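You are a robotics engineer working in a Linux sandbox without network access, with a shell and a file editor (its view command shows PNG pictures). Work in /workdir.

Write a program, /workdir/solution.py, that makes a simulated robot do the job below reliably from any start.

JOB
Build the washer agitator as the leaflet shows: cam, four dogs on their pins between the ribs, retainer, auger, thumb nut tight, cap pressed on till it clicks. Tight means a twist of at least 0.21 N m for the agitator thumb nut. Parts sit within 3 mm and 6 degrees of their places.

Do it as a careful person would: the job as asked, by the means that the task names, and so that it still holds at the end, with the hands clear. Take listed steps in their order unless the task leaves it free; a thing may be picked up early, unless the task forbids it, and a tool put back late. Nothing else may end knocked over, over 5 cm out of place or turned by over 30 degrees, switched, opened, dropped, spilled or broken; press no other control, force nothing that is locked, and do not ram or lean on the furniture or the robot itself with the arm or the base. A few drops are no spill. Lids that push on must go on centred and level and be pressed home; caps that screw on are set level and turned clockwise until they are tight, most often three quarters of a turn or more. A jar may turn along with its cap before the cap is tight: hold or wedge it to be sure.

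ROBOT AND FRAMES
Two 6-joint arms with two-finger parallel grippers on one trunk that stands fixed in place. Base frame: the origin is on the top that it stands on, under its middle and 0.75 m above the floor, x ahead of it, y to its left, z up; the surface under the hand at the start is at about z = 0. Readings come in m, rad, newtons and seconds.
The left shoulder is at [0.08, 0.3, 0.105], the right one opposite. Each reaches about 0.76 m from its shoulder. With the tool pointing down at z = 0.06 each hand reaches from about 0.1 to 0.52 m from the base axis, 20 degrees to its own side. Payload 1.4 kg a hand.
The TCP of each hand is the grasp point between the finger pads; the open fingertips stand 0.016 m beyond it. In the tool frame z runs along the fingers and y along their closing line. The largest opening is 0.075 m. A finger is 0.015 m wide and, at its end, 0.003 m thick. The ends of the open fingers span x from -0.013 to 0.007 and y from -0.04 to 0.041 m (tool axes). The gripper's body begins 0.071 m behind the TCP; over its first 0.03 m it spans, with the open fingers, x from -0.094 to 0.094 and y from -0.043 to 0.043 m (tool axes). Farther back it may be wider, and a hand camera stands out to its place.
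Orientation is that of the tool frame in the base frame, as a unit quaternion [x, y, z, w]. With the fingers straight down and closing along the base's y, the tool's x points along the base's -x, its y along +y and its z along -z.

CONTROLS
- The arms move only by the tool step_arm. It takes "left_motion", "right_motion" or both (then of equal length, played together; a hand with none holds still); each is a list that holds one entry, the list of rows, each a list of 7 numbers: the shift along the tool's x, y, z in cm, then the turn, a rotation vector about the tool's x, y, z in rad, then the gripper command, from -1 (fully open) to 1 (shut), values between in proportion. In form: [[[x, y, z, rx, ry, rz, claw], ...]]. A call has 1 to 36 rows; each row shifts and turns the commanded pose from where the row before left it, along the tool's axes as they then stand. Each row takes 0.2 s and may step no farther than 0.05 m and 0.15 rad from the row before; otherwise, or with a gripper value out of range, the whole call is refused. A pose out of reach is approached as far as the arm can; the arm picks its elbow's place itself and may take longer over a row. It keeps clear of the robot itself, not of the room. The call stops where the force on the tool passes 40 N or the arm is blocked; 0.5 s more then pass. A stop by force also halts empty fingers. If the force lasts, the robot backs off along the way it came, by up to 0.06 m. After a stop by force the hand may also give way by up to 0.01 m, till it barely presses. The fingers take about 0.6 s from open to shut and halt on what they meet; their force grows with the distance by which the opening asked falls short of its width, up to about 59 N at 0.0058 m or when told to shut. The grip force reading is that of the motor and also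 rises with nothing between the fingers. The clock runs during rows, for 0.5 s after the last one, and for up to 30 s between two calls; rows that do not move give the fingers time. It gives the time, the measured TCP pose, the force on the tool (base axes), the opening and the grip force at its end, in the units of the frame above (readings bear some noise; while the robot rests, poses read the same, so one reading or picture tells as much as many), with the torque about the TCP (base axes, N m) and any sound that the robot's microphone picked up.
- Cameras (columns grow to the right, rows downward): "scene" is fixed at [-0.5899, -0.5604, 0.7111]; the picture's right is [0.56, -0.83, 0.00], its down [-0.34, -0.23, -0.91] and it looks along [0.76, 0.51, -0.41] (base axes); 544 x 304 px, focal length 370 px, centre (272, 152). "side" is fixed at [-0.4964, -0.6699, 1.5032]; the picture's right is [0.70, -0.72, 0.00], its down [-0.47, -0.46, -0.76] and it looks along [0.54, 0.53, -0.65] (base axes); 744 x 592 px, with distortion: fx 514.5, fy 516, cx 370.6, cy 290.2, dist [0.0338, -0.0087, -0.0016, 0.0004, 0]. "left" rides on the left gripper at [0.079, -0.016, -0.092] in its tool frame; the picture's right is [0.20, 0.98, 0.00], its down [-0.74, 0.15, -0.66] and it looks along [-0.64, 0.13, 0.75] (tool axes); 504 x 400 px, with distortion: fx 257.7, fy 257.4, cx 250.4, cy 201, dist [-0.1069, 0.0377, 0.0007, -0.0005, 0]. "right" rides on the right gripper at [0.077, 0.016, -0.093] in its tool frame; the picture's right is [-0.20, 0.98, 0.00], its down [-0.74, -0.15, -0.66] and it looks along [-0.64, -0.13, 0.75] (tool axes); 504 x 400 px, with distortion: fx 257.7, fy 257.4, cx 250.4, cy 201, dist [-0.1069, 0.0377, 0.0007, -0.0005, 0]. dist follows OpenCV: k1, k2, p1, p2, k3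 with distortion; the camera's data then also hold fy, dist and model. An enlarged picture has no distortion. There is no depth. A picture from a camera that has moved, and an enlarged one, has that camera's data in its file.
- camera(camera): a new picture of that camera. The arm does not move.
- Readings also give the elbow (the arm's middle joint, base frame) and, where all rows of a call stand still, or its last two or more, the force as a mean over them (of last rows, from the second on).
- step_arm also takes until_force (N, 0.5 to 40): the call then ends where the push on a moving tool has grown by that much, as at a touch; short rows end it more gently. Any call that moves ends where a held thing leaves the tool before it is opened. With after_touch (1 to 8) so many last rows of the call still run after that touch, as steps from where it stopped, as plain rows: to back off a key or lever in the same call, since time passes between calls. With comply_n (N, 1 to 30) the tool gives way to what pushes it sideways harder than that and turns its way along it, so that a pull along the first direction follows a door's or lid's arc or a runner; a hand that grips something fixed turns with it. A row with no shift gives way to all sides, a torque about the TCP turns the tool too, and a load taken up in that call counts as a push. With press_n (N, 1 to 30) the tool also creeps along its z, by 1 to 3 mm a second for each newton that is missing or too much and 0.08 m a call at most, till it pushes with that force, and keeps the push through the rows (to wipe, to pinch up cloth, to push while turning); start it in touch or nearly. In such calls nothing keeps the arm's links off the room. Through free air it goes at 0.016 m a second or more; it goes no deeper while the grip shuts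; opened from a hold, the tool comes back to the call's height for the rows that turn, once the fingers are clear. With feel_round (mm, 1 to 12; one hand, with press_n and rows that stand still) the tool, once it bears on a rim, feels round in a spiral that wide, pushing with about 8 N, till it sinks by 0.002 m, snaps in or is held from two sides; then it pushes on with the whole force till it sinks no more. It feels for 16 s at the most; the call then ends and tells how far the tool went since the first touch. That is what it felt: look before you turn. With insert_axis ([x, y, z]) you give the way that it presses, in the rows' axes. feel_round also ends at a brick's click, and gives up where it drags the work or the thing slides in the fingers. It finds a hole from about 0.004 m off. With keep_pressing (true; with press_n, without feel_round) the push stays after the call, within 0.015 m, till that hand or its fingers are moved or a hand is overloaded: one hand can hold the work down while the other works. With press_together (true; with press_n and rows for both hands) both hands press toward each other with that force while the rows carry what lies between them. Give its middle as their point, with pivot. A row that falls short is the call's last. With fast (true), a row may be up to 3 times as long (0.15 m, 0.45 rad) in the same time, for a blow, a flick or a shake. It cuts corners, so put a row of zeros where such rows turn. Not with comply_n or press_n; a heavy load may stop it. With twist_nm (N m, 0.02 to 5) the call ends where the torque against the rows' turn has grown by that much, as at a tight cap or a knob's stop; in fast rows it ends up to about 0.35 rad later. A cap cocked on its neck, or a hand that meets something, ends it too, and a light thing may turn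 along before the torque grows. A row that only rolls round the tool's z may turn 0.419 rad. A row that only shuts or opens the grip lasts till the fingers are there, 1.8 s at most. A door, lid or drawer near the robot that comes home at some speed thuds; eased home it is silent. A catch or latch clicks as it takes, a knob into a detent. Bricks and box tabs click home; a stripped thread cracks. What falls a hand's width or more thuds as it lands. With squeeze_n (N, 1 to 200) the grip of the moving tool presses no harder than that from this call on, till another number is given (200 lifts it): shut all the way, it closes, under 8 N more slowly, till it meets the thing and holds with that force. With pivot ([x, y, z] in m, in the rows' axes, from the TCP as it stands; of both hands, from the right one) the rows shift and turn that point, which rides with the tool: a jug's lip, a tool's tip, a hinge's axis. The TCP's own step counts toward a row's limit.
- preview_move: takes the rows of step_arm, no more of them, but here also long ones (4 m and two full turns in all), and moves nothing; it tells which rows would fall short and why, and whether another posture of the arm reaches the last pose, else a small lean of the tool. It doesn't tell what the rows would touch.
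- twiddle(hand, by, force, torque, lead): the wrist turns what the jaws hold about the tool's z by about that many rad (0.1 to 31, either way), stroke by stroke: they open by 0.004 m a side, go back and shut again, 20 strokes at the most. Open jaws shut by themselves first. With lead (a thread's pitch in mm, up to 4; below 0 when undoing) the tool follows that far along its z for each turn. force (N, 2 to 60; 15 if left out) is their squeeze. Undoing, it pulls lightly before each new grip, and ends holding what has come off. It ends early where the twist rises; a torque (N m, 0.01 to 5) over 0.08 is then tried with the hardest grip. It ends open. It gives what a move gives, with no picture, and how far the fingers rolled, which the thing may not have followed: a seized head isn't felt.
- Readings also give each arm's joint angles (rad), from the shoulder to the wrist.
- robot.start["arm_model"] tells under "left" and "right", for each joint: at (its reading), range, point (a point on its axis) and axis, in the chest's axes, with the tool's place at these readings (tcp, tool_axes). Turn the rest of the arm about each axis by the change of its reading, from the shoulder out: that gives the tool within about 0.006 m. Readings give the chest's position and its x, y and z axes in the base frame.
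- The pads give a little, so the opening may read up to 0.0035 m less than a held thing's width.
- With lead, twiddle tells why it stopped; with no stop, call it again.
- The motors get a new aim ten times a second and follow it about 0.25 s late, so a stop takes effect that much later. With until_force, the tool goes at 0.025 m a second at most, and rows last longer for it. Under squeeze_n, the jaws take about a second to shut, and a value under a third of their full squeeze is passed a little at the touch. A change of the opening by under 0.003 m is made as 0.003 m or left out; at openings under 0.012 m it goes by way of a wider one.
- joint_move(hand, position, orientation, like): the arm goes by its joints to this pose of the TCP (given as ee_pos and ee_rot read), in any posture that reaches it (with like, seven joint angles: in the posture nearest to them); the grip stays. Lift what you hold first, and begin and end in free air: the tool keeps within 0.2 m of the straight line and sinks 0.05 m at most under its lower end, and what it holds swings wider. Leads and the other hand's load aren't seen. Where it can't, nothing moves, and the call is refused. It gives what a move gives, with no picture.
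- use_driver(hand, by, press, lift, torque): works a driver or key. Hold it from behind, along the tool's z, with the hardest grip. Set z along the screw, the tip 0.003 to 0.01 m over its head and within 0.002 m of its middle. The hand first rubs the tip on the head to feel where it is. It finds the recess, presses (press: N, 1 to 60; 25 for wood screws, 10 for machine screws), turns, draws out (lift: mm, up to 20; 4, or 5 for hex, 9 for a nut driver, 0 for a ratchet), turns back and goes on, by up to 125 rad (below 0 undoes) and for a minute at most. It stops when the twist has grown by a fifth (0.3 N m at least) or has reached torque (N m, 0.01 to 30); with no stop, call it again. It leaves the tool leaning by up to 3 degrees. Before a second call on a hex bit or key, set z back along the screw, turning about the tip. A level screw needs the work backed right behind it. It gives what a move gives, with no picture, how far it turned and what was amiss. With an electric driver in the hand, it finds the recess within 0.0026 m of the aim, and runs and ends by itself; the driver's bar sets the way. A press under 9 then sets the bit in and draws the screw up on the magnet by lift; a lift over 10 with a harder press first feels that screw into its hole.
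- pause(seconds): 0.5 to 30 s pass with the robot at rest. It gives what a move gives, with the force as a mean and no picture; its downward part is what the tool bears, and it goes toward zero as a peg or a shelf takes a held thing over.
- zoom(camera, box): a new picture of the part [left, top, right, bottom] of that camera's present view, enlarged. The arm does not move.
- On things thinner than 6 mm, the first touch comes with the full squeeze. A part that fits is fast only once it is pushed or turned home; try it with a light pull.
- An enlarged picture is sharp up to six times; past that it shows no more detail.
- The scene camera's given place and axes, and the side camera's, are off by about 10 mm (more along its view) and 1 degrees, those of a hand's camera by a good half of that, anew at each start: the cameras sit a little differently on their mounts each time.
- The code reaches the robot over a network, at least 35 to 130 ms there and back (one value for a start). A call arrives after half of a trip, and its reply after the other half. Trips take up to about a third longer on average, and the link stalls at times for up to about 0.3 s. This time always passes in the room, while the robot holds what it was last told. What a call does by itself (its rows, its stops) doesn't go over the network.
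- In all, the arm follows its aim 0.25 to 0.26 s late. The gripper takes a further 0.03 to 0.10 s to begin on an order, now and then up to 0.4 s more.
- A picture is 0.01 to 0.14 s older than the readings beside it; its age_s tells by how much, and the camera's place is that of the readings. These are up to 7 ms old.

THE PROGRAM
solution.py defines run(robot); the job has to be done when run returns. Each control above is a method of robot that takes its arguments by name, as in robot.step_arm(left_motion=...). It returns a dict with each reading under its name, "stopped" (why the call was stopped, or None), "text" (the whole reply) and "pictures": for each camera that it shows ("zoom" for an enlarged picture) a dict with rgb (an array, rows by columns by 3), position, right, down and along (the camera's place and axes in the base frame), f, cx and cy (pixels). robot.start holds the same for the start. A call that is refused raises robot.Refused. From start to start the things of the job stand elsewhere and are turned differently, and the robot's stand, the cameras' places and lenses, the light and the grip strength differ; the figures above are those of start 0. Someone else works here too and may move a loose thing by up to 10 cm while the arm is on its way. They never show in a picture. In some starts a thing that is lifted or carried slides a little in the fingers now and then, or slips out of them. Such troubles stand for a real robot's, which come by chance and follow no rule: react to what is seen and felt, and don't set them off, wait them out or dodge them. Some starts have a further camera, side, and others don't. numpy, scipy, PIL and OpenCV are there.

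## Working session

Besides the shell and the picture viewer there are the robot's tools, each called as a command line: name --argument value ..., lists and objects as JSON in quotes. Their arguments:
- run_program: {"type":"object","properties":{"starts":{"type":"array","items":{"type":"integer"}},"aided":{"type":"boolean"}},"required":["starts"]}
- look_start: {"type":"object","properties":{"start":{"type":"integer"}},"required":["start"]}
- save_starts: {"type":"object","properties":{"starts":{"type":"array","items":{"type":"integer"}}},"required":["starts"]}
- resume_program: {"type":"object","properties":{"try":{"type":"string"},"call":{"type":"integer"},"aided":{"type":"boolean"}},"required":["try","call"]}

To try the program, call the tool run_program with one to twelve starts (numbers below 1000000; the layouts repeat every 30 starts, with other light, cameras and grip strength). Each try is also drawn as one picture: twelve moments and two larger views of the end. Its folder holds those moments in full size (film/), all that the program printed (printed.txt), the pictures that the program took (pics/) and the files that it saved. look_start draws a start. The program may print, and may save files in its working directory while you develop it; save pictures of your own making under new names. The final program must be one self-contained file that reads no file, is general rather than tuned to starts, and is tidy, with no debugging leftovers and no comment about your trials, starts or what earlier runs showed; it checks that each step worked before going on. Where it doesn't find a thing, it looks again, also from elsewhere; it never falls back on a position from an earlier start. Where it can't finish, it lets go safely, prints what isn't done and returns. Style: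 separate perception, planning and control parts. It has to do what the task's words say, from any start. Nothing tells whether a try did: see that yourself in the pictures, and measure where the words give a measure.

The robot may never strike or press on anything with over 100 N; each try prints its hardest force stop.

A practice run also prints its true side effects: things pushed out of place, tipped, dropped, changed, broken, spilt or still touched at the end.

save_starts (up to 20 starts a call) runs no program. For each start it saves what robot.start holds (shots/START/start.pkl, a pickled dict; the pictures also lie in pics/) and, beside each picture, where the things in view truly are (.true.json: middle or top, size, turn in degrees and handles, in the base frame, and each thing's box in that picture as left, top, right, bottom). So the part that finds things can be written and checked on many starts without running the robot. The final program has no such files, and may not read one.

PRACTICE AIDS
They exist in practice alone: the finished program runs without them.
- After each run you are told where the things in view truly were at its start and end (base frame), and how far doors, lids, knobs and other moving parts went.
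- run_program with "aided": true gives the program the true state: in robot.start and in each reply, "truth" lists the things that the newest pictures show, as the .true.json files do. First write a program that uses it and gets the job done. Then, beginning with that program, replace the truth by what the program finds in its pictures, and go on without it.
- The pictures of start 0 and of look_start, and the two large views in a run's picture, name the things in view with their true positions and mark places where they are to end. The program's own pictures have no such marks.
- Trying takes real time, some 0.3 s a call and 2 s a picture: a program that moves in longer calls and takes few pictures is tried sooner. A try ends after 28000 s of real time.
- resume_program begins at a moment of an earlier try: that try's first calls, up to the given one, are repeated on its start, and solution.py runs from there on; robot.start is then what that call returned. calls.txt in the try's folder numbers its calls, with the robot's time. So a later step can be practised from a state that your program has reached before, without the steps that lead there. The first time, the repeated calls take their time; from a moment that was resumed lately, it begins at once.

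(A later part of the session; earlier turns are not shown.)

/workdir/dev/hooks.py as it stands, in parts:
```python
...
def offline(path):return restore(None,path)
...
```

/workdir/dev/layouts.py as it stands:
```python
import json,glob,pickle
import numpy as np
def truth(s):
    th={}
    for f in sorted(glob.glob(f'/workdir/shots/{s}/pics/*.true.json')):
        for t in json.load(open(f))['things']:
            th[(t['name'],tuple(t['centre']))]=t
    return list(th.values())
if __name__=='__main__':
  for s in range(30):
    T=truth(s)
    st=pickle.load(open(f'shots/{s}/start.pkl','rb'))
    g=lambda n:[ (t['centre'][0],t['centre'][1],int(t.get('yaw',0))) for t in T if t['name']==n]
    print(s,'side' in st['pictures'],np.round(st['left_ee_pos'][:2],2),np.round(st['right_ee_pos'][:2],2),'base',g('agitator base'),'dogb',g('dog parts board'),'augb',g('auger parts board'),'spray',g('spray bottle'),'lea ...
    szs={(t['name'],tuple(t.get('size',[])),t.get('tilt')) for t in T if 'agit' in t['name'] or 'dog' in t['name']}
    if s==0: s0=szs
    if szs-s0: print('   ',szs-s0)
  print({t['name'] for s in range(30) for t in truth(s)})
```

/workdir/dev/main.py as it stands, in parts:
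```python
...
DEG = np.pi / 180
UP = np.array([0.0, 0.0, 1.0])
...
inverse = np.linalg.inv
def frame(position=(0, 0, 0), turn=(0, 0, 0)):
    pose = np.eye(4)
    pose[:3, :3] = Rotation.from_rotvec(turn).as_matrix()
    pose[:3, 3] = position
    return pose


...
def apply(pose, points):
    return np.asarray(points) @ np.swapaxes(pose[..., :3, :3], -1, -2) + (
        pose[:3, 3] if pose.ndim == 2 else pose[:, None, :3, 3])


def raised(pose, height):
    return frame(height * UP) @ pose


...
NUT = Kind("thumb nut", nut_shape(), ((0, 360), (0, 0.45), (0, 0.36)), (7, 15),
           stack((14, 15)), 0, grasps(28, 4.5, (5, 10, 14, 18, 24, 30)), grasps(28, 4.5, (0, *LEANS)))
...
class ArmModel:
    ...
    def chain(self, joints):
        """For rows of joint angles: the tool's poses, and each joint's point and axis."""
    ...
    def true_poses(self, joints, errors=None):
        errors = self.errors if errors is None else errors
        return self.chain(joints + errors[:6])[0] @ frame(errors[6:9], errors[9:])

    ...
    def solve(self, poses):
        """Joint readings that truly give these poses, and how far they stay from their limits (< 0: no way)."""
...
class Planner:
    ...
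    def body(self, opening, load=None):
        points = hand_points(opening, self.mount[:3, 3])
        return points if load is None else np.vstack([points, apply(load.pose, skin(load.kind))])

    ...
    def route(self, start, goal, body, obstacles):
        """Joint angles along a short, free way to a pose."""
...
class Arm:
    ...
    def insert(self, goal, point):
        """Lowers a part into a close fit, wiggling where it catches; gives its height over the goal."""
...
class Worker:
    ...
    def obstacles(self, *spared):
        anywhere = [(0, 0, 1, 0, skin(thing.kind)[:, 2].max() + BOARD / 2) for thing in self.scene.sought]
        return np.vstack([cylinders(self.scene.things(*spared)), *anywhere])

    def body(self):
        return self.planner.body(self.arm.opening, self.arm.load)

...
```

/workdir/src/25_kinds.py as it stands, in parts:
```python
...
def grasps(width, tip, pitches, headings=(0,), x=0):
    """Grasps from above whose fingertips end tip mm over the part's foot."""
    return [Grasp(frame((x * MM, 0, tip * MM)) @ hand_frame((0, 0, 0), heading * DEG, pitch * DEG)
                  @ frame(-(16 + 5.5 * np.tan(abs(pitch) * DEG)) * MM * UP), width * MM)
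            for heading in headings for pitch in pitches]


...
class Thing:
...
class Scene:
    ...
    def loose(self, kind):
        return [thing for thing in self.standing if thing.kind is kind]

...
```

View /tmp/m.jpg

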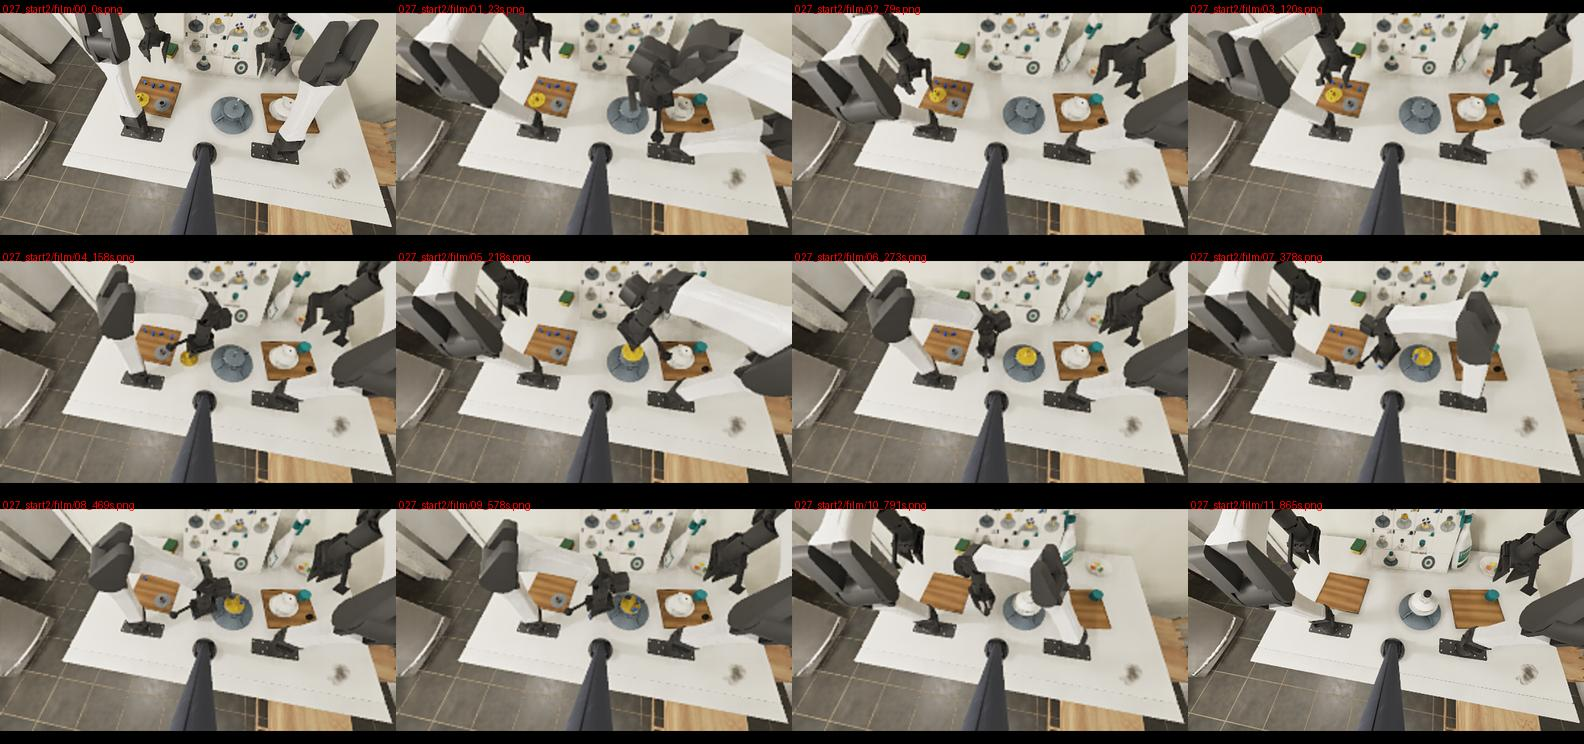

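```bash
cd /workdir && python3 - <<'E'
import sys;sys.path.insert(0,'/workdir/dev')
from layouts import *
from collections import Counter
names=Counter()
for s in range(30):
    T=truth(s);g=lambda n:[t for t in T if t['name']==n]
    for t in T:names[t['name']]+=1
    b=g('spray bottle');l=g('washing machine agitator leaflet')
    mx=lambda ns:max(t['centre'][0] for t in T if t['name'] in ns)
    print(s,'bottle',[(round(t['centre'][0]-.056,3),t['centre'][1]) for t in b][:1],'leaf',[(round(t['centre'][0]-.097,3),t['centre'][1]) for t in l][:1],'dogs',mx(['agitator dog']),'cap',g('agitator cap')[0]['centre'][:2] if g('agitator cap') else 0,'aug',g('agitator auger')[0]['centre'][:2],'base',g('agitator base')[0]['centre'][0])
print(names)
E
cat > /tmp/t3.py <<'E'
import sys;sys.path.insert(0,'/workdir/dev')
from hooks import *
j=offline('/workdir/runs/027_start2/state_c536.pkl');w=j.right;m=w.arm.model
nut,=j.scene.loose(NUT);j.scene.standing.remove(nut)
g=grasps(28,4.5,(10,))[0];w.arm.load=Thing(NUT,inverse(g.tool))
a=m.solve(raised(frame((.214,-.462,.01),-45*DEG*UP)@g.tool,.035)[None])[0][0]
for k in range(3):
  p=w.planner.route(a,raised(frame((.16,.07,0),30*DEG*UP)@g.tool,.035),w.planner.body(.027,w.arm.load),w.obstacles())
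  P=m.true_poses(p);X=apply(P,w.planner.body(.027));_,pts,_=m.chain(p)
  i=X[...,0].max(1).argmax();print(X[...,0].max(),P[i,:3,3]*1e3,'joints',pts[i,3:]*1e3,pts[...,0].max())
E
python3 /tmp/t3.py
```

```text
0 bottle [(0.488, -0.332)] leaf [] dogs 0.382 cap [0.364, -0.474] aug [0.341, -0.356] base 0.231
1 bottle [(0.55, -0.433)] leaf [(0.492, -0.092)] dogs 0.394 cap [0.387, -0.514] aug [0.285, -0.426] base 0.256
2 bottle [(0.492, -0.313)] leaf [(0.454, -0.023)] dogs 0.332 cap [0.345, -0.443] aug [0.266, -0.332] base 0.211
3 bottle [(0.49, -0.425)] leaf [(0.505, -0.12)] dogs 0.423 cap [0.396, -0.574] aug [0.34, -0.453] base 0.217
4 bottle [(0.469, -0.442)] leaf [(0.432, -0.152)] dogs 0.332 cap [0.338, -0.518] aug [0.288, -0.408] base 0.177
5 bottle [(0.536, -0.448)] leaf [(0.477, -0.103)] dogs 0.373 cap [0.365, -0.549] aug [0.29, -0.455] base 0.217
6 bottle [(0.579, -0.355)] leaf [] dogs 0.373 cap [0.398, -0.444] aug [0.327, -0.347] base 0.206
7 bottle [(0.548, -0.446)] leaf [] dogs 0.378 cap [0.374, -0.512] aug [0.319, -0.405] base 0.243
8 bottle [(0.531, -0.391)] leaf [(0.436, -0.035)] dogs 0.368 cap [0.35, -0.479] aug [0.305, -0.368] base 0.254
9 bottle [(0.564, -0.39)] leaf [(0.501, -0.083)] dogs 0.396 cap [0.341, -0.496] aug [0.349, -0.376] base 0.214
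10 bottle [(0.514, -0.439)] leaf [(0.498, -0.151)] dogs 0.397 cap [0.352, -0.539] aug [0.288, -0.438] base 0.258
11 bottle [(0.515, -0.445)] leaf [] dogs 0.374 cap [0.404, -0.48] aug [0.309, -0.406] base 0.225
12 bottle [(0.478, -0.394)] leaf [] dogs 0.347 cap [0.342, -0.511] aug [0.312, -0.394] base 0.204
13 bottle [(0.518, -0.319)] leaf [(0.449, -0.054)] dogs 0.379 cap [0.352, -0.455] aug [0.304, -0.345] base 0.222
14 bottle [(0.438, -0.36)] leaf [] dogs 0.337 cap [0.31, -0.478] aug [0.294, -0.359] base 0.205
15 bottle [(0.576, -0.334)] leaf [] dogs 0.373 cap [0.408, -0.464] aug [0.348, -0.36] base 0.283
16 bottle [(0.557, -0.444)] leaf [(0.489, -0.134)] dogs 0.373 cap [0.353, -0.548] aug [0.282, -0.451] base 0.296
17 bottle [(0.514, -0.33)] leaf [(0.475, -0.028)] dogs 0.393 cap [0.377, -0.458] aug [0.298, -0.367] base 0.241
18 bottle [(0.504, -0.382)] leaf [(0.451, -0.07)] dogs 0.327 cap [0.329, -0.474] aug [0.296, -0.359] base 0.179
19 bottle [(0.516, -0.422)] leaf [(0.496, -0.115)] dogs 0.373 cap [0.356, -0.57] aug [0.348, -0.45] base 0.229
20 bottle [(0.529, -0.415)] leaf [] dogs 0.416 cap [0.35, -0.572] aug [0.345, -0.452] base 0.252
21 bottle [(0.562, -0.343)] leaf [] dogs 0.374 cap [0.374, -0.431] aug [0.304, -0.333] base 0.321
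22 bottle [(0.541, -0.427)] leaf [(0.483, -0.105)] dogs 0.399 cap [0.371, -0.557] aug [0.293, -0.466] base 0.217
23 bottle [(0.574, -0.43)] leaf [(0.476, -0.109)] dogs 0.396 cap [0.35, -0.536] aug [0.261, -0.454] base 0.255
24 bottle [(0.502, -0.413)] leaf [] dogs 0.376 cap [0.387, -0.525] aug [0.321, -0.416] base 0.247
25 bottle [(0.538, -0.443)] leaf [] dogs 0.37 cap [0.361, -0.493] aug [0.269, -0.416] base 0.238
26 bottle [(0.492, -0.42)] leaf [(0.465, -0.104)] dogs 0.375 cap [0.358, -0.536] aug [0.317, -0.423] base 0.228
27 bottle [] leaf [] dogs 0.373 cap [0.423, -0.566] aug [0.358, -0.442] base 0.324
28 bottle [(0.535, -0.424)] leaf [] dogs 0.365 cap [0.386, -0.532] aug [0.297, -0.451] base 0.243
29 bottle [(0.496, -0.451)] leaf [] dogs 0.402 cap [0.395, -0.516] aug [0.344, -0.407] base 0.243
Counter({'agitator dog': 120, 'agitator base': 30, 'agitator cam': 30, 'dog retainer': 30, 'agitator auger': 30, 'agitator thumb nut': 30, 'agitator cap': 30, 'dog parts board': 30, 'auger parts board': 30, 'dish sponge': 30, 'spray bottle': 29, 'spray bottle trigger': 25, 'washing machine agitator leaflet': 16, 'carrot top': 15, 'celery stub': 4, 'scrap saucer': 1})
0.43865886203361604 [ 348.7 -246.5   73.4] joints [[ 356.1 -253.7  318.7]
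 [ 410.  -245.3  255. ]
 [ 379.3 -249.7  211.9]] 0.41049871029506146
0.43865886203361604 [ 348.7 -246.5   73.4] joints [[ 356.1 -253.7  318.7]
 [ 410.  -245.3  255. ]
 [ 379.3 -249.7  211.9]] 0.41049871029506146
0.43865886203361604 [ 348.7 -246.5   73.4] joints [[ 356.1 -253.7  318.7]
 [ 410.  -245.3  255. ]
 [ 379.3 -249.7  211.9]] 0.41049871029506146
```

```bash
cd /workdir && wc -l src/*.py && cat src/00* 2>/dev/null; cat src/10_geometry.py src/20_shapes.py src/25_kinds.py
```

```text
  108 src/10_geometry.py
  165 src/20_shapes.py
  126 src/25_kinds.py
  209 src/30_vision.py
   89 src/40_model.py
  172 src/50_planning.py
  189 src/60_control.py
  397 src/70_skills.py
  213 src/80_job.py
 1668 total
"""Builds the washer agitator: cam, four dogs, retainer, auger, thumb nut and cap.

The hand cameras find the parts by fitting edge models to their pictures. Each arm first
calibrates its camera on its own fingers, and its joints on a part seen from several sides.
The left hand brings what the right cannot reach to a free spot; the right hand assembles.
"""
import copy
import heapq
import itertools
from collections import namedtuple
from dataclasses import dataclass, field
from functools import cached_property

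import cv2
import numpy as np
from scipy.ndimage import gaussian_filter1d
from scipy.optimize import least_squares
from scipy.spatial import ConvexHull
from scipy.spatial.transform import Rotation

MM = 1e-3
DEG = np.pi / 180
UP = np.array([0.0, 0.0, 1.0])


class Setback(Exception):
    """A step did not work out; it may be tried again."""


# ======================================================================================
# Geometry: poses are 4 x 4 matrices, alone or in stacks
# ======================================================================================

inverse = np.linalg.inv


def frame(position=(0, 0, 0), turn=(0, 0, 0)):
    pose = np.eye(4)
    pose[:3, :3] = Rotation.from_rotvec(turn).as_matrix()
    pose[:3, 3] = position
    return pose


def spin(angle):
    return frame(turn=angle * UP)


def hand_frame(position, heading, pitch):
    """The tool pointing down, its camera looking along heading, its fingers leaning that way by pitch."""
    return frame(position) @ spin(heading) @ frame(turn=(0, np.pi - pitch, 0))


def apply(pose, points):
    return np.asarray(points) @ np.swapaxes(pose[..., :3, :3], -1, -2) + (
        pose[:3, 3] if pose.ndim == 2 else pose[:, None, :3, 3])


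def raised(pose, height):
    return frame(height * UP) @ pose


def nudge(pose, step):
    """Shifts a pose by step[:3] and turns it about its own origin by step[3:], in the outer axes."""
    moved = frame(turn=step[3:]) @ pose
    moved[:3, 3] = pose[:3, 3] + step[:3]
    return moved


def offset(pose, origin):
    """The step that nudges origin to pose."""
    turn = pose[..., :3, :3] @ np.swapaxes(origin[..., :3, :3], -1, -2)
    return np.concatenate([pose[..., :3, 3] - origin[..., :3, 3], Rotation.from_matrix(turn).as_rotvec()], -1)


def norm(vectors):
    return np.linalg.norm(vectors, axis=-1)


def unit(vectors):
    return vectors / np.maximum(norm(vectors), 1e-12)[..., None]


def apart(a, b):
    """The level distance between two poses."""
    return norm(a[:2, 3] - b[:2, 3])


def yaw_of(pose):
    return np.arctan2(pose[1, 0], pose[0, 0])


def tilt_of(pose):
    return np.arccos(np.clip(pose[2, 2], -1, 1))


def levelled(pose):
    return frame(pose[:3, 3], yaw_of(pose) * UP)


def ring(radius, height, count):
    angles = np.arange(count) * 2 * np.pi / count
    return np.c_[radius * np.cos(angles), radius * np.sin(angles), np.full(count, height)]


def grid(*axes):
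    return np.array(list(itertools.product(*axes)), float)


# ======================================================================================
# Perception: shapes, given in mm. A piece has edges to look for and may hide other edges.
# ======================================================================================

class Wire:
    """An edge along a chain of corners."""

    def __init__(self, corners):
        self.corners = np.array(corners, float) * MM

    def edges(self, eye, gap):
        """Points about gap apart and the edge's direction at each."""
        sides = np.diff(self.corners, axis=0)
        run = np.r_[0, np.cumsum(norm(sides))]
        count = max(1, round(run[-1] / gap))
        at = (np.arange(count) + 0.5) * run[-1] / count
        side = np.searchsorted(run, at) - 1
        along = unit(sides)[side]
        return self.corners[side] + (at - run[side])[:, None] * along, along

    def hides(self, points, eye):
        return np.zeros(len(points), bool)


class Hull:
    """A convex solid round its corners, without edges of its own."""

    def __init__(self, corners):
        self.planes = ConvexHull(np.array(corners, float) * MM).equations

    def edges(self, eye, gap):
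        return np.empty((0, 3)), np.empty((0, 3))

    def hides(self, points, eye):
        height = points @ self.planes[:, :3].T + self.planes[:, 3] + 0.1 * MM
        climb = (eye - points) @ self.planes[:, :3].T
        crossing = -height / np.where(climb == 0, 1e-12, climb)
        enters = np.where(climb < 0, crossing, 0).max(1)
        return np.maximum(enters, 0) < np.where(climb >= 0, crossing, 1).min(1)


class Lathe:
    """A solid of revolution; its profile (radius, height) runs up the outside."""
    CELL = 0.1 * MM
    RAY_STEPS = np.r_[0.3, 0.6, 1, 1.5, np.arange(2, 20), np.arange(20, 120, 2)] * MM

    def __init__(self, profile, centre=(0, 0, 0), faint=()):
        self.profile = np.array(profile, float) * MM
        self.centre = np.array(centre, float) * MM
        self.circles = [c for i, c in enumerate(self.profile) if c[0] > 0 and i not in faint]
        outline = np.round(self.profile / self.CELL).astype(np.int32) + (0, 1)
        section = cv2.fillPoly(np.zeros(outline.max(0)[::-1] + 3, np.uint8), [outline], 1)
        self.section = cv2.erode(section, np.ones((3, 3), np.uint8)) > 0

    def edges(self, eye, gap):
        points, along = [], []
        for radius, height in self.circles:
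            points.append(ring(radius, height, max(12, int(2 * np.pi * radius / gap))))
            along.append(np.cross(UP, points[-1]) / radius)
        x, y, z = eye - self.centre
        for (r0, z0), (r1, z1) in zip(self.profile, self.profile[1:]):
            if z1 - z0 < 1.5 * MM:
                continue
            grazing = (r0 + (r1 - r0) * (z - z0) / (z1 - z0)) / max(np.hypot(x, y), MM)
            for side in (-1, 1) if abs(grazing) < 1 else ():
                outline = apply(spin(np.arctan2(y, x) + side * np.arccos(grazing)), [(r0, 0, z0), (r1, 0, z1)])
                found = Wire(outline / MM).edges(eye, gap)
                points.append(found[0])
                along.append(found[1])
        return np.vstack(points) + self.centre, np.vstack(along)

    def hides(self, points, eye):
        start, ray = points - self.centre, unit(eye - points)
        near = np.abs(np.cross(start, unit(ray * (1, 1, 0)))[:, 2]) < self.profile[:, 0].max()
        probes = (start[near, None] + ray[near, None] * self.RAY_STEPS[:, None]) / self.CELL
        rows = np.clip(probes[..., 2] + 1.5, 0, self.section.shape[0] - 1).astype(int)
        columns = np.clip(np.hypot(probes[..., 0], probes[..., 1]) + 0.5, 0, self.section.shape[1] - 1).astype(int)
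        near[near] = self.section[rows, columns].any(1)
        return near


def around(corners, angle):
    return apply(spin(angle * DEG), corners)


def base_shape():
    pieces = [Lathe([(0, 13.2), (100, 13.2), (100, 16.7), (49, 32.7), (49, 58), (45.1, 58), (45.1, 70), (43.1, 72),
                     (5, 72), (5, 111.2), (3.75, 112.2), (3.75, 150), (2.5, 151.3), (0, 151.3)])]
    fin = [(95.2, 16.7), (95.2, 31), (72, 47), (48, 55), (48, 30.7)]
    for angle in (45, 135, 225, 315):
        faces = [around([(r, side, z) for r, z in fin], angle) for side in (-1.6, 1.6)]
        pieces += [Hull(np.vstack(faces)), Wire(faces[0][:4]), Wire(faces[1][:4])]
    return pieces


DOG_SEATS = np.array([spin(angle * DEG) @ frame((29 * MM, 0, 6 * MM), 75 * DEG * UP) for angle in (0, 90, 180, 270)])


def by_each_pin(corners):
    """Corners given in a seated dog's frame, in the cam's frame."""
    return apply(DOG_SEATS, np.array(corners) * MM) / MM


def cam_shape():
    pieces = [Lathe([(5.5, 0), (43, 0), (43, 5.2), (42.6, 6), (11, 6), (11, 34.5), (9.5, 36), (5.5, 36)], faint=[0])]
    pieces += [Lathe([(0, 0), (2.6, 0), (2.6, 14.45), (1.6, 15.5), (0, 15.5)], pin) for pin, in by_each_pin([(0, 0, 0)])]
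    for y in (-7.9, 7.9):
        for rib in by_each_pin([(10, y - 1, 3.8), (15, y - 1, 3.8), (15, y + 1, 3.8), (10, y + 1, 3.8)]):
            pieces += [Hull(np.vstack([rib, rib - 4 * UP])), Wire(rib[[0, 1, 2, 3, 0]])]
    return pieces


def dog_shape():
    def tail(z, inset=0):
        return [(4.5, inset - 6.3, z), (20, inset - 4.4, z), (20, 4.4 - inset, z), (4.5, 6.3 - inset, z)]

    low, high, top = tail(1), tail(12.6), tail(14, 1.15)
    return [Lathe([(3.1, 0), (6, 0), (6.8, 0.65), (6.8, 13), (6.05, 14), (4.15, 14), (3.1, 13)], faint=[0, 1]),
            Hull(low + high + top), Wire(low), Wire(high[:2]), Wire(high[2:]), Wire(top),
            Wire([low[1], high[1]]), Wire([low[2], high[2]])]


def retainer_shape():
    return [Lathe([(11.8, 0), (41, 0), (41, 3), (16, 3), (16, 16.2), (15.2, 17), (11.8, 17)])]


def auger_shape():
    turns = np.linspace(0, 1.15, 81)
    flight = np.c_[61 * np.cos(2 * np.pi * turns), 61 * np.sin(2 * np.pi * turns), 6.5 + 30 * turns]
    rims = np.array([flight, flight - 2 * UP])
    blade = np.vstack([rims, rims * (0.75, 0.75, 1)])
    return [Lathe([(0, 0), (49, 0), (49, 46), (26, 64), (26, 76), (23, 76), (23, 82.5), (21.5, 84), (4.5, 84),
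                   (4.5, 79), (0, 79)], faint=[9]),
            *map(Wire, rims), *(Hull(np.vstack(blade[:, i:i + 5:2])) for i in range(0, 80, 4))]


def nut_shape():
    return [Lathe([(0, 0.8), (14, 0.8), (14, 13.95), (13, 15), (0, 15)])]


def cap_shape():
    return [Lathe([(0, 0), (26.25, 0), (26.25, 26), (24.9, 29.1), (0, 31)])]


FULL_OPENING = 75 * MM
FINGER_OUTLINE = [(6.3, 21.4, -46), (6, 7.4, -11.5), (5.7, 2.6, 15.8), (4.9, 0, 15.7), (-6.5, 0, 15.2),
                  (-27.5, 0.4, -10), (-48.5, 2, -33)]
FINGER_SECTIONS = [(16, -6, 3), (-11, -28, 7.5), (-46, -66, 21.5), (-57, -94, 24)]  # z, back edge's x, thickness
PALM = [(-94, 10), (-43, 43), (-90, -57)]


def both_fingers(corners, opening):
    """Corners measured from a pad, placed on either finger."""
    placed = np.array(corners, float) + (0, opening / MM / 2, 0)
    return [placed, placed * (1, -1, 1)]


def hand_cover(opening):
    """What the hand hides from its camera, with a narrow border."""
    sections = [[(x, y, z + 0.7) for x in (6.8, back - 1) for y in (-0.4, thickness + 0.7)]
                for z, back, thickness in FINGER_SECTIONS]
    fingers = [Hull(corners) for a, b in zip(sections, sections[1:]) for corners in both_fingers(a + b, opening)]
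    return fingers + [Hull(grid(PALM[0], (-70, 70), PALM[2]))]


# ======================================================================================
# The parts
# ======================================================================================

Grasp = namedtuple("Grasp", "tool width")  # the tool's pose in the part's frame, and the width between the pads


@dataclass(eq=False)
class Kind:
    name: str
    shape: list  # pieces; the first is the round body, with its origin at the middle of its foot
    colour: tuple  # ranges of hue, saturation and value, the table being white
    patch: tuple  # radius and height (mm) of a ring on its upper side that has this colour
    bulk: list  # cylinders that enclose it: x, y, radius, bottom, top (mm)
    period: int = 0  # degrees of turn after which it looks the same; 0 when round
    grasps: list = ()  # to fit it with,
    spare_grasps: list = ()  # and further ones, only to move it from an awkward place
    count: int = 1


def grasps(width, tip, pitches, headings=(0,), x=0):
    """Grasps from above whose fingertips end tip mm over the part's foot."""
    return [Grasp(frame((x * MM, 0, tip * MM)) @ hand_frame((0, 0, 0), heading * DEG, pitch * DEG)
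                  @ frame(-(16 + 5.5 * np.tan(abs(pitch) * DEG)) * MM * UP), width * MM)
            for heading in headings for pitch in pitches]


def stack(*tiers):
    """Coaxial cylinders from the foot up, each given by its radius and top."""
    return [(0, 0, radius, 0, top) for radius, top in tiers]


LEANS = (-36, -28, -20, -10, 20, 30, 40)
BASE = Kind("base", base_shape(), ((185, 240), (0.1, 0.6), (0.2, 0.85)), (80, 23),
            stack((100, 34), (92, 45), (72, 56), (49, 72), (5, 151)), 90)
CAM = Kind("cam", cam_shape(), ((38, 62), (0.45, 1), (0.6, 2)), (38, 6),
           stack((43, 6), (11, 36)) + [(x, y, 2.6, 6, z) for x, y, z in np.vstack(
               by_each_pin([(0, 0, 15), (12.5, -7.9, 4), (12.5, 7.9, 4)]))],
           90, grasps(22, 21, (0, 9, 13, 18, 24), range(0, 90, 15)), grasps(22, 21, LEANS, range(0, 90, 30)))
DOG = Kind("dog", dog_shape(), ((205, 232), (0.5, 1), (0.45, 2)), (5.2, 14),
           [(0, 0, 7, 0, 14), (8, 0, 6.5, 0, 14), (15, 0, 6, 0, 14)], 360,
           grasps(26.8, 4, (0, 10), (90, 270), x=6.6),
           grasps(26.8, 4, LEANS, (90, 270), x=6.6) + grasps(13.6, 4, (0, 10, *LEANS), (0, 180), x=3), count=4)
RETAINER = Kind("retainer", retainer_shape(), ((0, 360), (0, 0.2), (0.35, 0.85)), (31, 3),
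                stack((41, 3), (16, 17)), 0, grasps(32, 5.5, (0, 10, 17, 24)), grasps(32, 5.5, LEANS))
AUGER = Kind("auger", auger_shape(), ((0, 360), (0, 0.15), (0.8, 2)), (14, 84),
             stack((61, 42), (49, 50), (38, 60), (26, 84)), 360,
             grasps(52, 65, (20, 27, 34, 41), range(0, 360, 20)), grasps(52, 65, (-20, -10, 0, 10)))
NUT = Kind("thumb nut", nut_shape(), ((0, 360), (0, 0.45), (0, 0.36)), (7, 15),
           stack((14, 15)), 0, grasps(28, 4.5, (5, 10, 14, 18, 24, 30)), grasps(28, 4.5, (0, *LEANS)))
CAP = Kind("cap", cap_shape(), ((168, 200), (0.4, 1), (0.3, 1.2)), (15, 31),
           stack((26.5, 31)), 0, grasps(52.5, 14, (0, 10, 17, 24)), grasps(52.5, 14, LEANS))
KINDS = [BASE, AUGER, CAM, RETAINER, CAP, DOG, NUT]  # in the order of their size

ANY_TURN = np.array([spin(angle * DEG) for angle in range(0, 360, 15)])
HUB_GRASPS = grasps(22, 25, (0, 10, 20))  # to turn the cam with the dogs on it
NUT_SEAT = 84 * MM  # over the auger's foot, when screwed home


class Fitting:
    """How a part goes onto its guide, in heights over its seat (mm).

    At clear it passes over the guide, at looks it is sighted together with it, at mouth the close fit begins.
    """

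    def __init__(self, guide, seats, clear, looks, mouth):
        self.guide, self.seats = guide, seats
        self.clear, self.looks, self.mouth = clear * MM, np.array(looks) * MM, mouth * MM


FITTINGS = {
    CAM: Fitting(BASE, raised(ANY_TURN, 72 * MM), 93, (93, 83), 79),
    DOG: Fitting(CAM, DOG_SEATS, 30, (30, 20), 15.5),
    RETAINER: Fitting(CAM, raised(ANY_TURN, 21.5 * MM), 72, (72, 25), 14.5),
    AUGER: Fitting(BASE, raised(ANY_TURN, 58 * MM), 107, (46,), 40),
    NUT: Fitting(AUGER, raised(ANY_TURN, NUT_SEAT + 6 * MM), 18, (18, 8), 3.5),
    CAP: Fitting(AUGER, raised(ANY_TURN, 77 * MM), 37, (37, 14), 7),
}


@dataclass(eq=False)
class Thing:
    kind: Kind
    pose: np.ndarray
    riders: list = field(default_factory=list)  # the parts that are fitted onto it

    def move_to(self, pose):
        for rider in self.riders:
            rider.move_to(levelled(pose) @ inverse(levelled(self.pose)) @ rider.pose)
        self.pose = pose

    def with_riders(self):
        return [self] + [thing for rider in self.riders for thing in rider.with_riders()]


class Scene:
    """The things outside the hands. Of one that is sought, the pose only tells where to begin looking."""

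    def __init__(self):
        sides = {BASE: -0.14, AUGER: -0.44, CAP: -0.44, NUT: -0.44, CAM: 0.27, RETAINER: 0.27, DOG: 0.27}
        self.sought = [Thing(kind, frame((0.28, sides[kind], 0))) for kind in KINDS for _ in range(kind.count)]
        self.standing = []

    def things(self, *spared):
        return [thing for root in self.standing for thing in root.with_riders() if thing not in spared]

    def loose(self, kind):
        return [thing for thing in self.standing if thing.kind is kind]

    def fitted(self, kind):
        return [thing for base in self.loose(BASE) for thing in base.with_riders() if thing.kind is kind]

    def lose(self, thing):
        self.standing.remove(thing)
        self.sought.append(thing)

    def find(self, thing, pose):
        thing.move_to(pose)
        self.sought.remove(thing)
        self.standing.append(thing)

    def join(self, part, guide):
        self.standing.remove(part)
        guide.riders.append(part)
```

```bash
cd /workdir && cat src/30_vision.py src/40_model.py
```

```text
# ======================================================================================
# Perception: fitting shapes to pictures
# ======================================================================================

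Fit = namedtuple("Fit", "pose score information")
GOOD_FIT = 0.45


class View:
    """An undistorted picture, its camera's pose, and covers: (shape, pose) of what may hide things."""

    def __init__(self, picture, camera, covers=()):
        self.camera, self.covers = camera, list(covers)
        self.focal = picture["f"]
        self.centre = np.array([picture["cx"], picture["cy"]]) - 0.5
        self.rgb = np.asarray(picture["rgb"], np.float32) / 255
        if "dist" in picture:
            given, wanted = (np.array([[self.focal, 0, self.centre[0]], [0, fy, self.centre[1]], [0, 0, 1]])
                             for fy in (picture["fy"], self.focal))
            self.rgb = cv2.undistort(self.rgb, given, np.array(picture["dist"], float), None, wanted)
        self.lab = cv2.cvtColor(self.rgb, cv2.COLOR_RGB2Lab)
        self.size = np.array(self.rgb.shape[1::-1])

    def seen_from(self, origin):
        """The same view, with all poses given in another frame."""
        view = copy.copy(self)
        view.camera = inverse(origin) @ self.camera
        view.covers = [(shape, inverse(origin) @ pose) for shape, pose in self.covers]
        return view

    def behind(self, things):
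        """The same view, in which these things hide what lies behind them."""
        view = copy.copy(self)
        view.covers = self.covers + [(thing.kind.shape, thing.pose) for thing in things]
        return view

    def local(self, points):
        return (points - self.camera[:3, 3]) @ self.camera[:3, :3]

    def pixels(self, points):
        local = self.local(points)
        return self.focal * local[..., :2] / np.maximum(local[..., 2:], MM) + self.centre

    def pixel_size(self, point):
        return max(self.local(point)[2], 0.02) / self.focal

    def read(self, image, pixels):
        pixels = pixels.astype(np.float32)
        return np.concatenate([cv2.remap(image, rows, None, cv2.INTER_LINEAR)
                               for rows in np.array_split(pixels, 1 + len(pixels) // 30000)])

    def shows(self, points, own=()):
        pixels = self.pixels(points)
        shown = np.all((pixels > 4) & (pixels < self.size - 5), 1)
        for shape, pose in [*own, *self.covers]:
            back = inverse(pose)
            for piece in shape:
                shown[shown] = ~piece.hides(apply(back, points[shown]), apply(back, self.camera[:3, 3]))
        return shown

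    def outline(self, shape, pose, gap=4):
        """The shape's visible edge points, gap pixels apart, and their directions, in its own frame."""
        eye = apply(inverse(pose), self.camera[:3, 3])
        edges = [piece.edges(eye, gap * self.pixel_size(pose[:3, 3])) for piece in shape]
        points, along = (np.vstack(part) for part in zip(*edges))
        shown = self.shows(apply(pose, points), [(shape, pose)])
        return points[shown], along[shown]

    def normals(self, pose, points, along):
        ahead = self.pixels(apply(pose, points + 0.1 * MM * along)) - self.pixels(apply(pose, points))
        return unit(ahead)[:, ::-1] * (1, -1)

    @cached_property
    def edge_field(self):
        """Edge strength (up to 1) times the cosine and sine of twice the edge's angle."""
        smooth = cv2.GaussianBlur(self.lab, (0, 0), 1.2)
        gx, gy = cv2.Sobel(smooth, -1, 1, 0) / 8, cv2.Sobel(smooth, -1, 0, 1) / 8
        xx, yy, xy = (gx * gx).sum(2), (gy * gy).sum(2), (gx * gy).sum(2)
        return cv2.GaussianBlur(np.dstack([xx - yy, 2 * xy]) / (xx + yy + 1.5)[..., None], (0, 0), 0.8)

    @cached_property
    def colours(self):
        """Hue, saturation and value, with the table as white."""
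        palest = self.rgb.min(2)
        low, high = np.percentile(palest, (80, 92))
        white = self.rgb[(palest >= low) & (palest <= high)].mean(0)
        return cv2.cvtColor(self.rgb / white, cv2.COLOR_RGB2HSV)

    def share_of_colour(self, colour, points):
        """For each row of points, the share that shows this colour."""
        low, high = np.array(colour, np.float32).T
        return self.read(cv2.inRange(self.colours, low, high), self.pixels(points)).mean(1) / 255

    def nearest_edges(self, pixels, normals, tolerance):
        """For each pixel: how far along its normal the likeliest edge lies, and that edge's strength."""
        reach = int(np.ceil(2.5 * tolerance + 1))
        line = pixels[:, None] + np.arange(-reach - 3, reach + 4)[:, None] * normals[:, None]
        line = np.clip(line, 2, self.size - 3)
        aside = 1.5 * normals[:, None, ::-1] * (1, -1)
        profile = sum(self.read(self.lab, line + k * aside) for k in (-1, 0, 1)) / 3
        slope = norm(gaussian_filter1d(profile, max(0.8, tolerance / 6), axis=1, order=1))
        before, here, after = slope[:, 2:-4], slope[:, 3:-3], slope[:, 4:-2]
        peak = (here > before) & (here >= after)
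        distance = np.arange(-reach, reach + 1) + peak * (before - after) / np.minimum(
            2 * (before - 2 * here + after), -1e-6)
        strength = peak * here ** 2 / (here ** 2 + 1.5 ** 2)
        best = np.arange(len(pixels)), (strength * np.exp(-0.5 * (distance / tolerance) ** 2)).argmax(1)
        return distance[best], strength[best]


def shape_size(shape):
    return norm(shape[0].edges(UP, 5 * MM)[0]).max()


def agreement(view, shape, pose, shifts):
    """How well the picture's edges follow the shape's, for each shift of its pose."""
    points, along = view.outline(shape, pose)
    if len(points) < 12:
        return np.zeros(len(shifts))
    some = slice(None, None, 1 + len(points) // 300)
    nx, ny = view.normals(pose, points[some], along[some]).T
    field = view.read(view.edge_field, view.pixels(apply(pose, points[some]) + shifts[:, None]))
    return (field * np.c_[nx * nx - ny * ny, 2 * nx * ny]).sum(2).mean(1)


def refine(view, shape, pose, spread, expected=None):
    """Draws a pose onto the picture's edges. spread is the doubt about the expected pose, per axis."""
    expected = pose if expected is None else expected
    prior = np.diag(np.asarray(spread, float) ** -2)
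    wide = np.clip(min(spread[3:]) * shape_size(shape) / view.pixel_size(pose[:3, 3]), 4, 10)
    for tolerances in ((wide, 0.7 * wide, 0.5 * wide), (3, 2, 1.5), (1, 1)):
        points, along = view.outline(shape, pose)
        if len(points) < 15:
            return Fit(pose, 0.0, np.zeros((6, 6)))
        for tolerance in tolerances:
            placed, normals = apply(pose, points), view.normals(pose, points, along)
            distance, strength = view.nearest_edges(view.pixels(placed), normals, tolerance)
            local = view.local(placed)
            rate = np.c_[normals, -(normals * local[:, :2]).sum(1) / local[:, 2]] * view.focal / local[:, 2:]
            rate = rate @ view.camera[:3, :3].T
            jacobian = np.c_[rate, np.cross(placed - pose[:3, 3], rate)]
            step = np.zeros(6)
            for _ in range(4):
                weight = strength / (1 + (2 * (distance - jacobian @ step) / tolerance) ** 2) ** 2 / tolerance ** 2
                information = jacobian.T @ (weight[:, None] * jacobian) / 3
                step = np.linalg.solve(information + prior,
                                       jacobian.T @ (weight * distance) / 3 - prior @ offset(pose, expected))
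            pose = nudge(pose, step)
    return Fit(pose, float(np.mean(strength * (np.abs(distance - jacobian @ step) < 1.2))), information)


def track(view, shape, expected, spread, reach, turns=((0, 0, 0),)):
    """Fits a shape that lies within reach of the expected place, in one of these turns or near it."""
    pixel = view.pixel_size(expected[:3, 3])
    sight = unit(expected[:3, 3] - view.camera[:3, 3])
    steps = np.arange(-int(reach / pixel / 2.5), int(reach / pixel / 2.5) + 1) * 2.5 * pixel
    across = grid(steps, steps) @ view.camera[:3, :2].T
    depths = np.arange(-int(reach / 0.005) - 1, int(reach / 0.005) + 2) * 0.005
    shifts = np.vstack([across + depth * sight for depth in depths])
    starts = []
    for turn in turns:
        pose = nudge(expected, np.r_[0, 0, 0, turn])
        scores = agreement(view, shape, pose, shifts)
        starts.append((scores.max(), frame(shifts[scores.argmax()]) @ pose))
    starts.sort(key=lambda start: -start[0])
    return max((refine(view, shape, pose, spread, expected) for _, pose in starts[:2]), key=lambda fit: fit.score)


def best_yaw(view, kind, pose):
    """The pose spun about its axis to where the kind's details show."""
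    if not kind.period:
        return pose
    poses = [pose @ spin(angle * DEG) for angle in np.linspace(0, kind.period, 18 + kind.period // 20, False)]
    shifts = grid((-1, 0, 1), (-1, 0, 1), (0,)) * view.pixel_size(pose[:3, 3])
    return max(poses, key=lambda spun: agreement(view, kind.shape, spun, shifts).max())


def detect(view, kind, floors, spread):
    """All upright things of a kind that stand on one of these heights, the best fit first."""
    radius, height = np.array(kind.patch) * MM
    spacing = 1.5 * MM if radius < 10 * MM else 2 * MM
    tile = grid(*[np.arange(-18 * MM, 18 * MM, spacing)] * 2, floors)
    patch = ring(radius, height, 8)
    corners = grid(np.arange(0.07, 0.56, 0.036), np.arange(-0.7, 0.7, 0.036), (0,))
    candidates = []
    for corner in corners[view.shows(corners + height * UP) & (unit(view.camera[:3, 3] - corners)[:, 2] > 0.55)]:
        shifts = tile[view.share_of_colour(kind.colour, (corner + tile)[:, None] + patch) > 0.6]
        if len(shifts):
            scores = agreement(view, kind.shape[:1], frame(corner), shifts)
            candidates.append((scores.max(), frame(corner + shifts[scores.argmax()])))
    fits = []
    for score, pose in sorted(candidates, key=lambda candidate: -candidate[0])[:2 + 2 * kind.count]:
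        if score > 0.25 and all(apart(pose, fit.pose) > 22 * MM for fit in fits):
            body = refine(view, kind.shape[:1], pose, spread)
            fit = refine(view, kind.shape, best_yaw(view, kind, body.pose), spread)
            if fit.score > GOOD_FIT and view.shows(apply(fit.pose, patch)).mean() > 0.7:
                fits.append(fit)
    return sorted(fits, key=lambda fit: -fit.score)[:kind.count]


def camera_mount(pictures, nominal):
    """The camera's pose on the tool, from the outline of the open fingers in its pictures."""
    fingers = [Wire(corners) for corners in both_fingers(FINGER_OUTLINE, FULL_OPENING)]
    fits = [track(View(picture, nominal), fingers, np.eye(4), [6 * MM] * 3 + [0.5 * DEG] * 3, 21 * MM)
            for picture in pictures]
    steps = [offset(fit.pose, np.eye(4)) for fit in fits if fit.score > 0.8 * max(other.score for other in fits)]
    return inverse(nudge(np.eye(4), np.median(steps, 0))) @ nominal


# ======================================================================================
# Perception: where the hand truly is
# ======================================================================================

JOINTS = [0, 1, 3, 4, 5, 6]  # the readings that belong to real joints
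ELBOW_FOLD = 2.19  # folded farther, the hand meets the upper arm


class ArmModel:
    """An arm's kinematics, as its readings have them and as its camera shows them to be."""
    DOUBT = np.r_[0.01, 0.015, 0.025, 0.045, 0.045, 0.045, [1.5 * MM] * 3, [0.008] * 3]

    def __init__(self, start, hand):
        given = start["arm_model"][hand]
        chest = np.array(start["chest position"])
        self.home, self.limits = np.array(given["at"])[JOINTS], np.array(given["range"])[JOINTS]
        self.limits[2, 1] = ELBOW_FOLD
        self.points, self.axes = np.array(given["point"])[JOINTS] + chest, unit(np.array(given["axis"])[JOINTS])
        self.home_tool = frame(given["tcp"] + chest, Rotation.from_matrix(np.transpose(given["tool_axes"])).as_rotvec())
        self.errors = np.zeros(12)  # the joints' zero errors, then the tool's shift and turn on the wrist
        self.sightings = []

    def chain(self, joints):
        """For rows of joint angles: the tool's poses, and each joint's point and axis."""
        moved = np.tile(np.eye(4), (len(joints), 1, 1))
        points, axes = [], []
        for point, axis, angles in zip(self.points, self.axes, (joints - self.home).T):
            points.append(moved[:, :3, :3] @ point + moved[:, :3, 3])
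            axes.append(moved[:, :3, :3] @ axis)
            link = np.tile(np.eye(4), (len(joints), 1, 1))
            link[:, :3, :3] = Rotation.from_rotvec(angles[:, None] * axis).as_matrix()
            link[:, :3, 3] = point - link[:, :3, :3] @ point
            moved = moved @ link
        return moved @ self.home_tool, np.stack(points, 1), np.stack(axes, 1)

    def read_poses(self, joints):
        return self.chain(joints)[0]

    def true_poses(self, joints, errors=None):
        errors = self.errors if errors is None else errors
        return self.chain(joints + errors[:6])[0] @ frame(errors[6:9], errors[9:])

    def corrected(self, joints, poses, errors=None):
        """The true poses that go with these joint and pose readings."""
        return self.true_poses(joints, errors) @ inverse(self.read_poses(joints)) @ poses

    def azimuth(self, points):
        return np.arctan2(*(points[..., :2] - self.points[0, :2]).T[::-1])

    def solve(self, poses):
        """Joint readings that truly give these poses, and how far they stay from their limits (< 0: no way)."""
        goals = poses @ inverse(frame(self.errors[6:9], self.errors[9:]))
        joints = np.tile((0, 0.3, 1.5, 1.3, np.pi / 2, 0), (len(goals), 1))
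        joints[:, 0] = self.azimuth(goals[:, :3, 3])
        joints[:, 5] = (joints[:, 0] - np.arctan2(goals[:, 1, 0], goals[:, 0, 0])) % (2 * np.pi) - np.pi
        for _ in range(14):
            reached, points, axes = self.chain(joints)
            miss = offset(goals, reached) * (1, 1, 1, 0.2, 0.2, 0.2)
            rates = np.concatenate([np.cross(axes, reached[:, None, :3, 3] - points), 0.2 * axes], 2)
            step = np.linalg.solve(rates @ rates.transpose(0, 2, 1) + 1e-5 * np.eye(6), rates @ miss[..., None])[..., 0]
            joints += step / np.maximum(1, 2 * np.abs(step).max(1, keepdims=True))
        joints -= self.errors[:6]
        room = np.minimum(joints - self.limits[:, 0], self.limits[:, 1] - joints).min(1)
        return joints, np.where(norm(miss) < 0.2 * MM, room, -1)

    def learn(self, joints, pose, fit, landmark):
        """Adds a sighting of an upright landmark (fit, in the tool's frame) and estimates the errors anew."""
        doubt = inverse(fit.information + np.eye(6)) + np.diag([0.5 * MM] * 3 + [0.004] * 3) ** 2
        self.sightings.append((joints, pose, fit.pose, np.linalg.cholesky(inverse(doubt)).T, landmark))
        joints, poses, seen, weights, landmarks = zip(*self.sightings)
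        joints, poses, seen, weights = map(np.array, (joints, poses, seen, weights))
        distinct = list(dict.fromkeys(landmarks))
        which = [distinct.index(landmark) for landmark in landmarks]

        def places(unknowns):
            return np.array([nudge(landmark.pose, np.r_[x, y, 0, 0, 0, yaw])
                             for landmark, (x, y, yaw) in zip(distinct, unknowns[12:].reshape(-1, 3))])

        def misfit(unknowns):
            expected = inverse(self.corrected(joints, poses, unknowns[:12])) @ places(unknowns)[which]
            return np.r_[(weights @ offset(expected, seen)[..., None]).ravel(), unknowns[:12] / self.DOUBT]

        best = least_squares(misfit, np.r_[self.errors, np.zeros(3 * len(distinct))], loss="soft_l1", f_scale=2,
                             x_scale=0.01).x
        self.errors = best[:12]
        for landmark, place in zip(distinct, places(best)):
            landmark.pose = place
```

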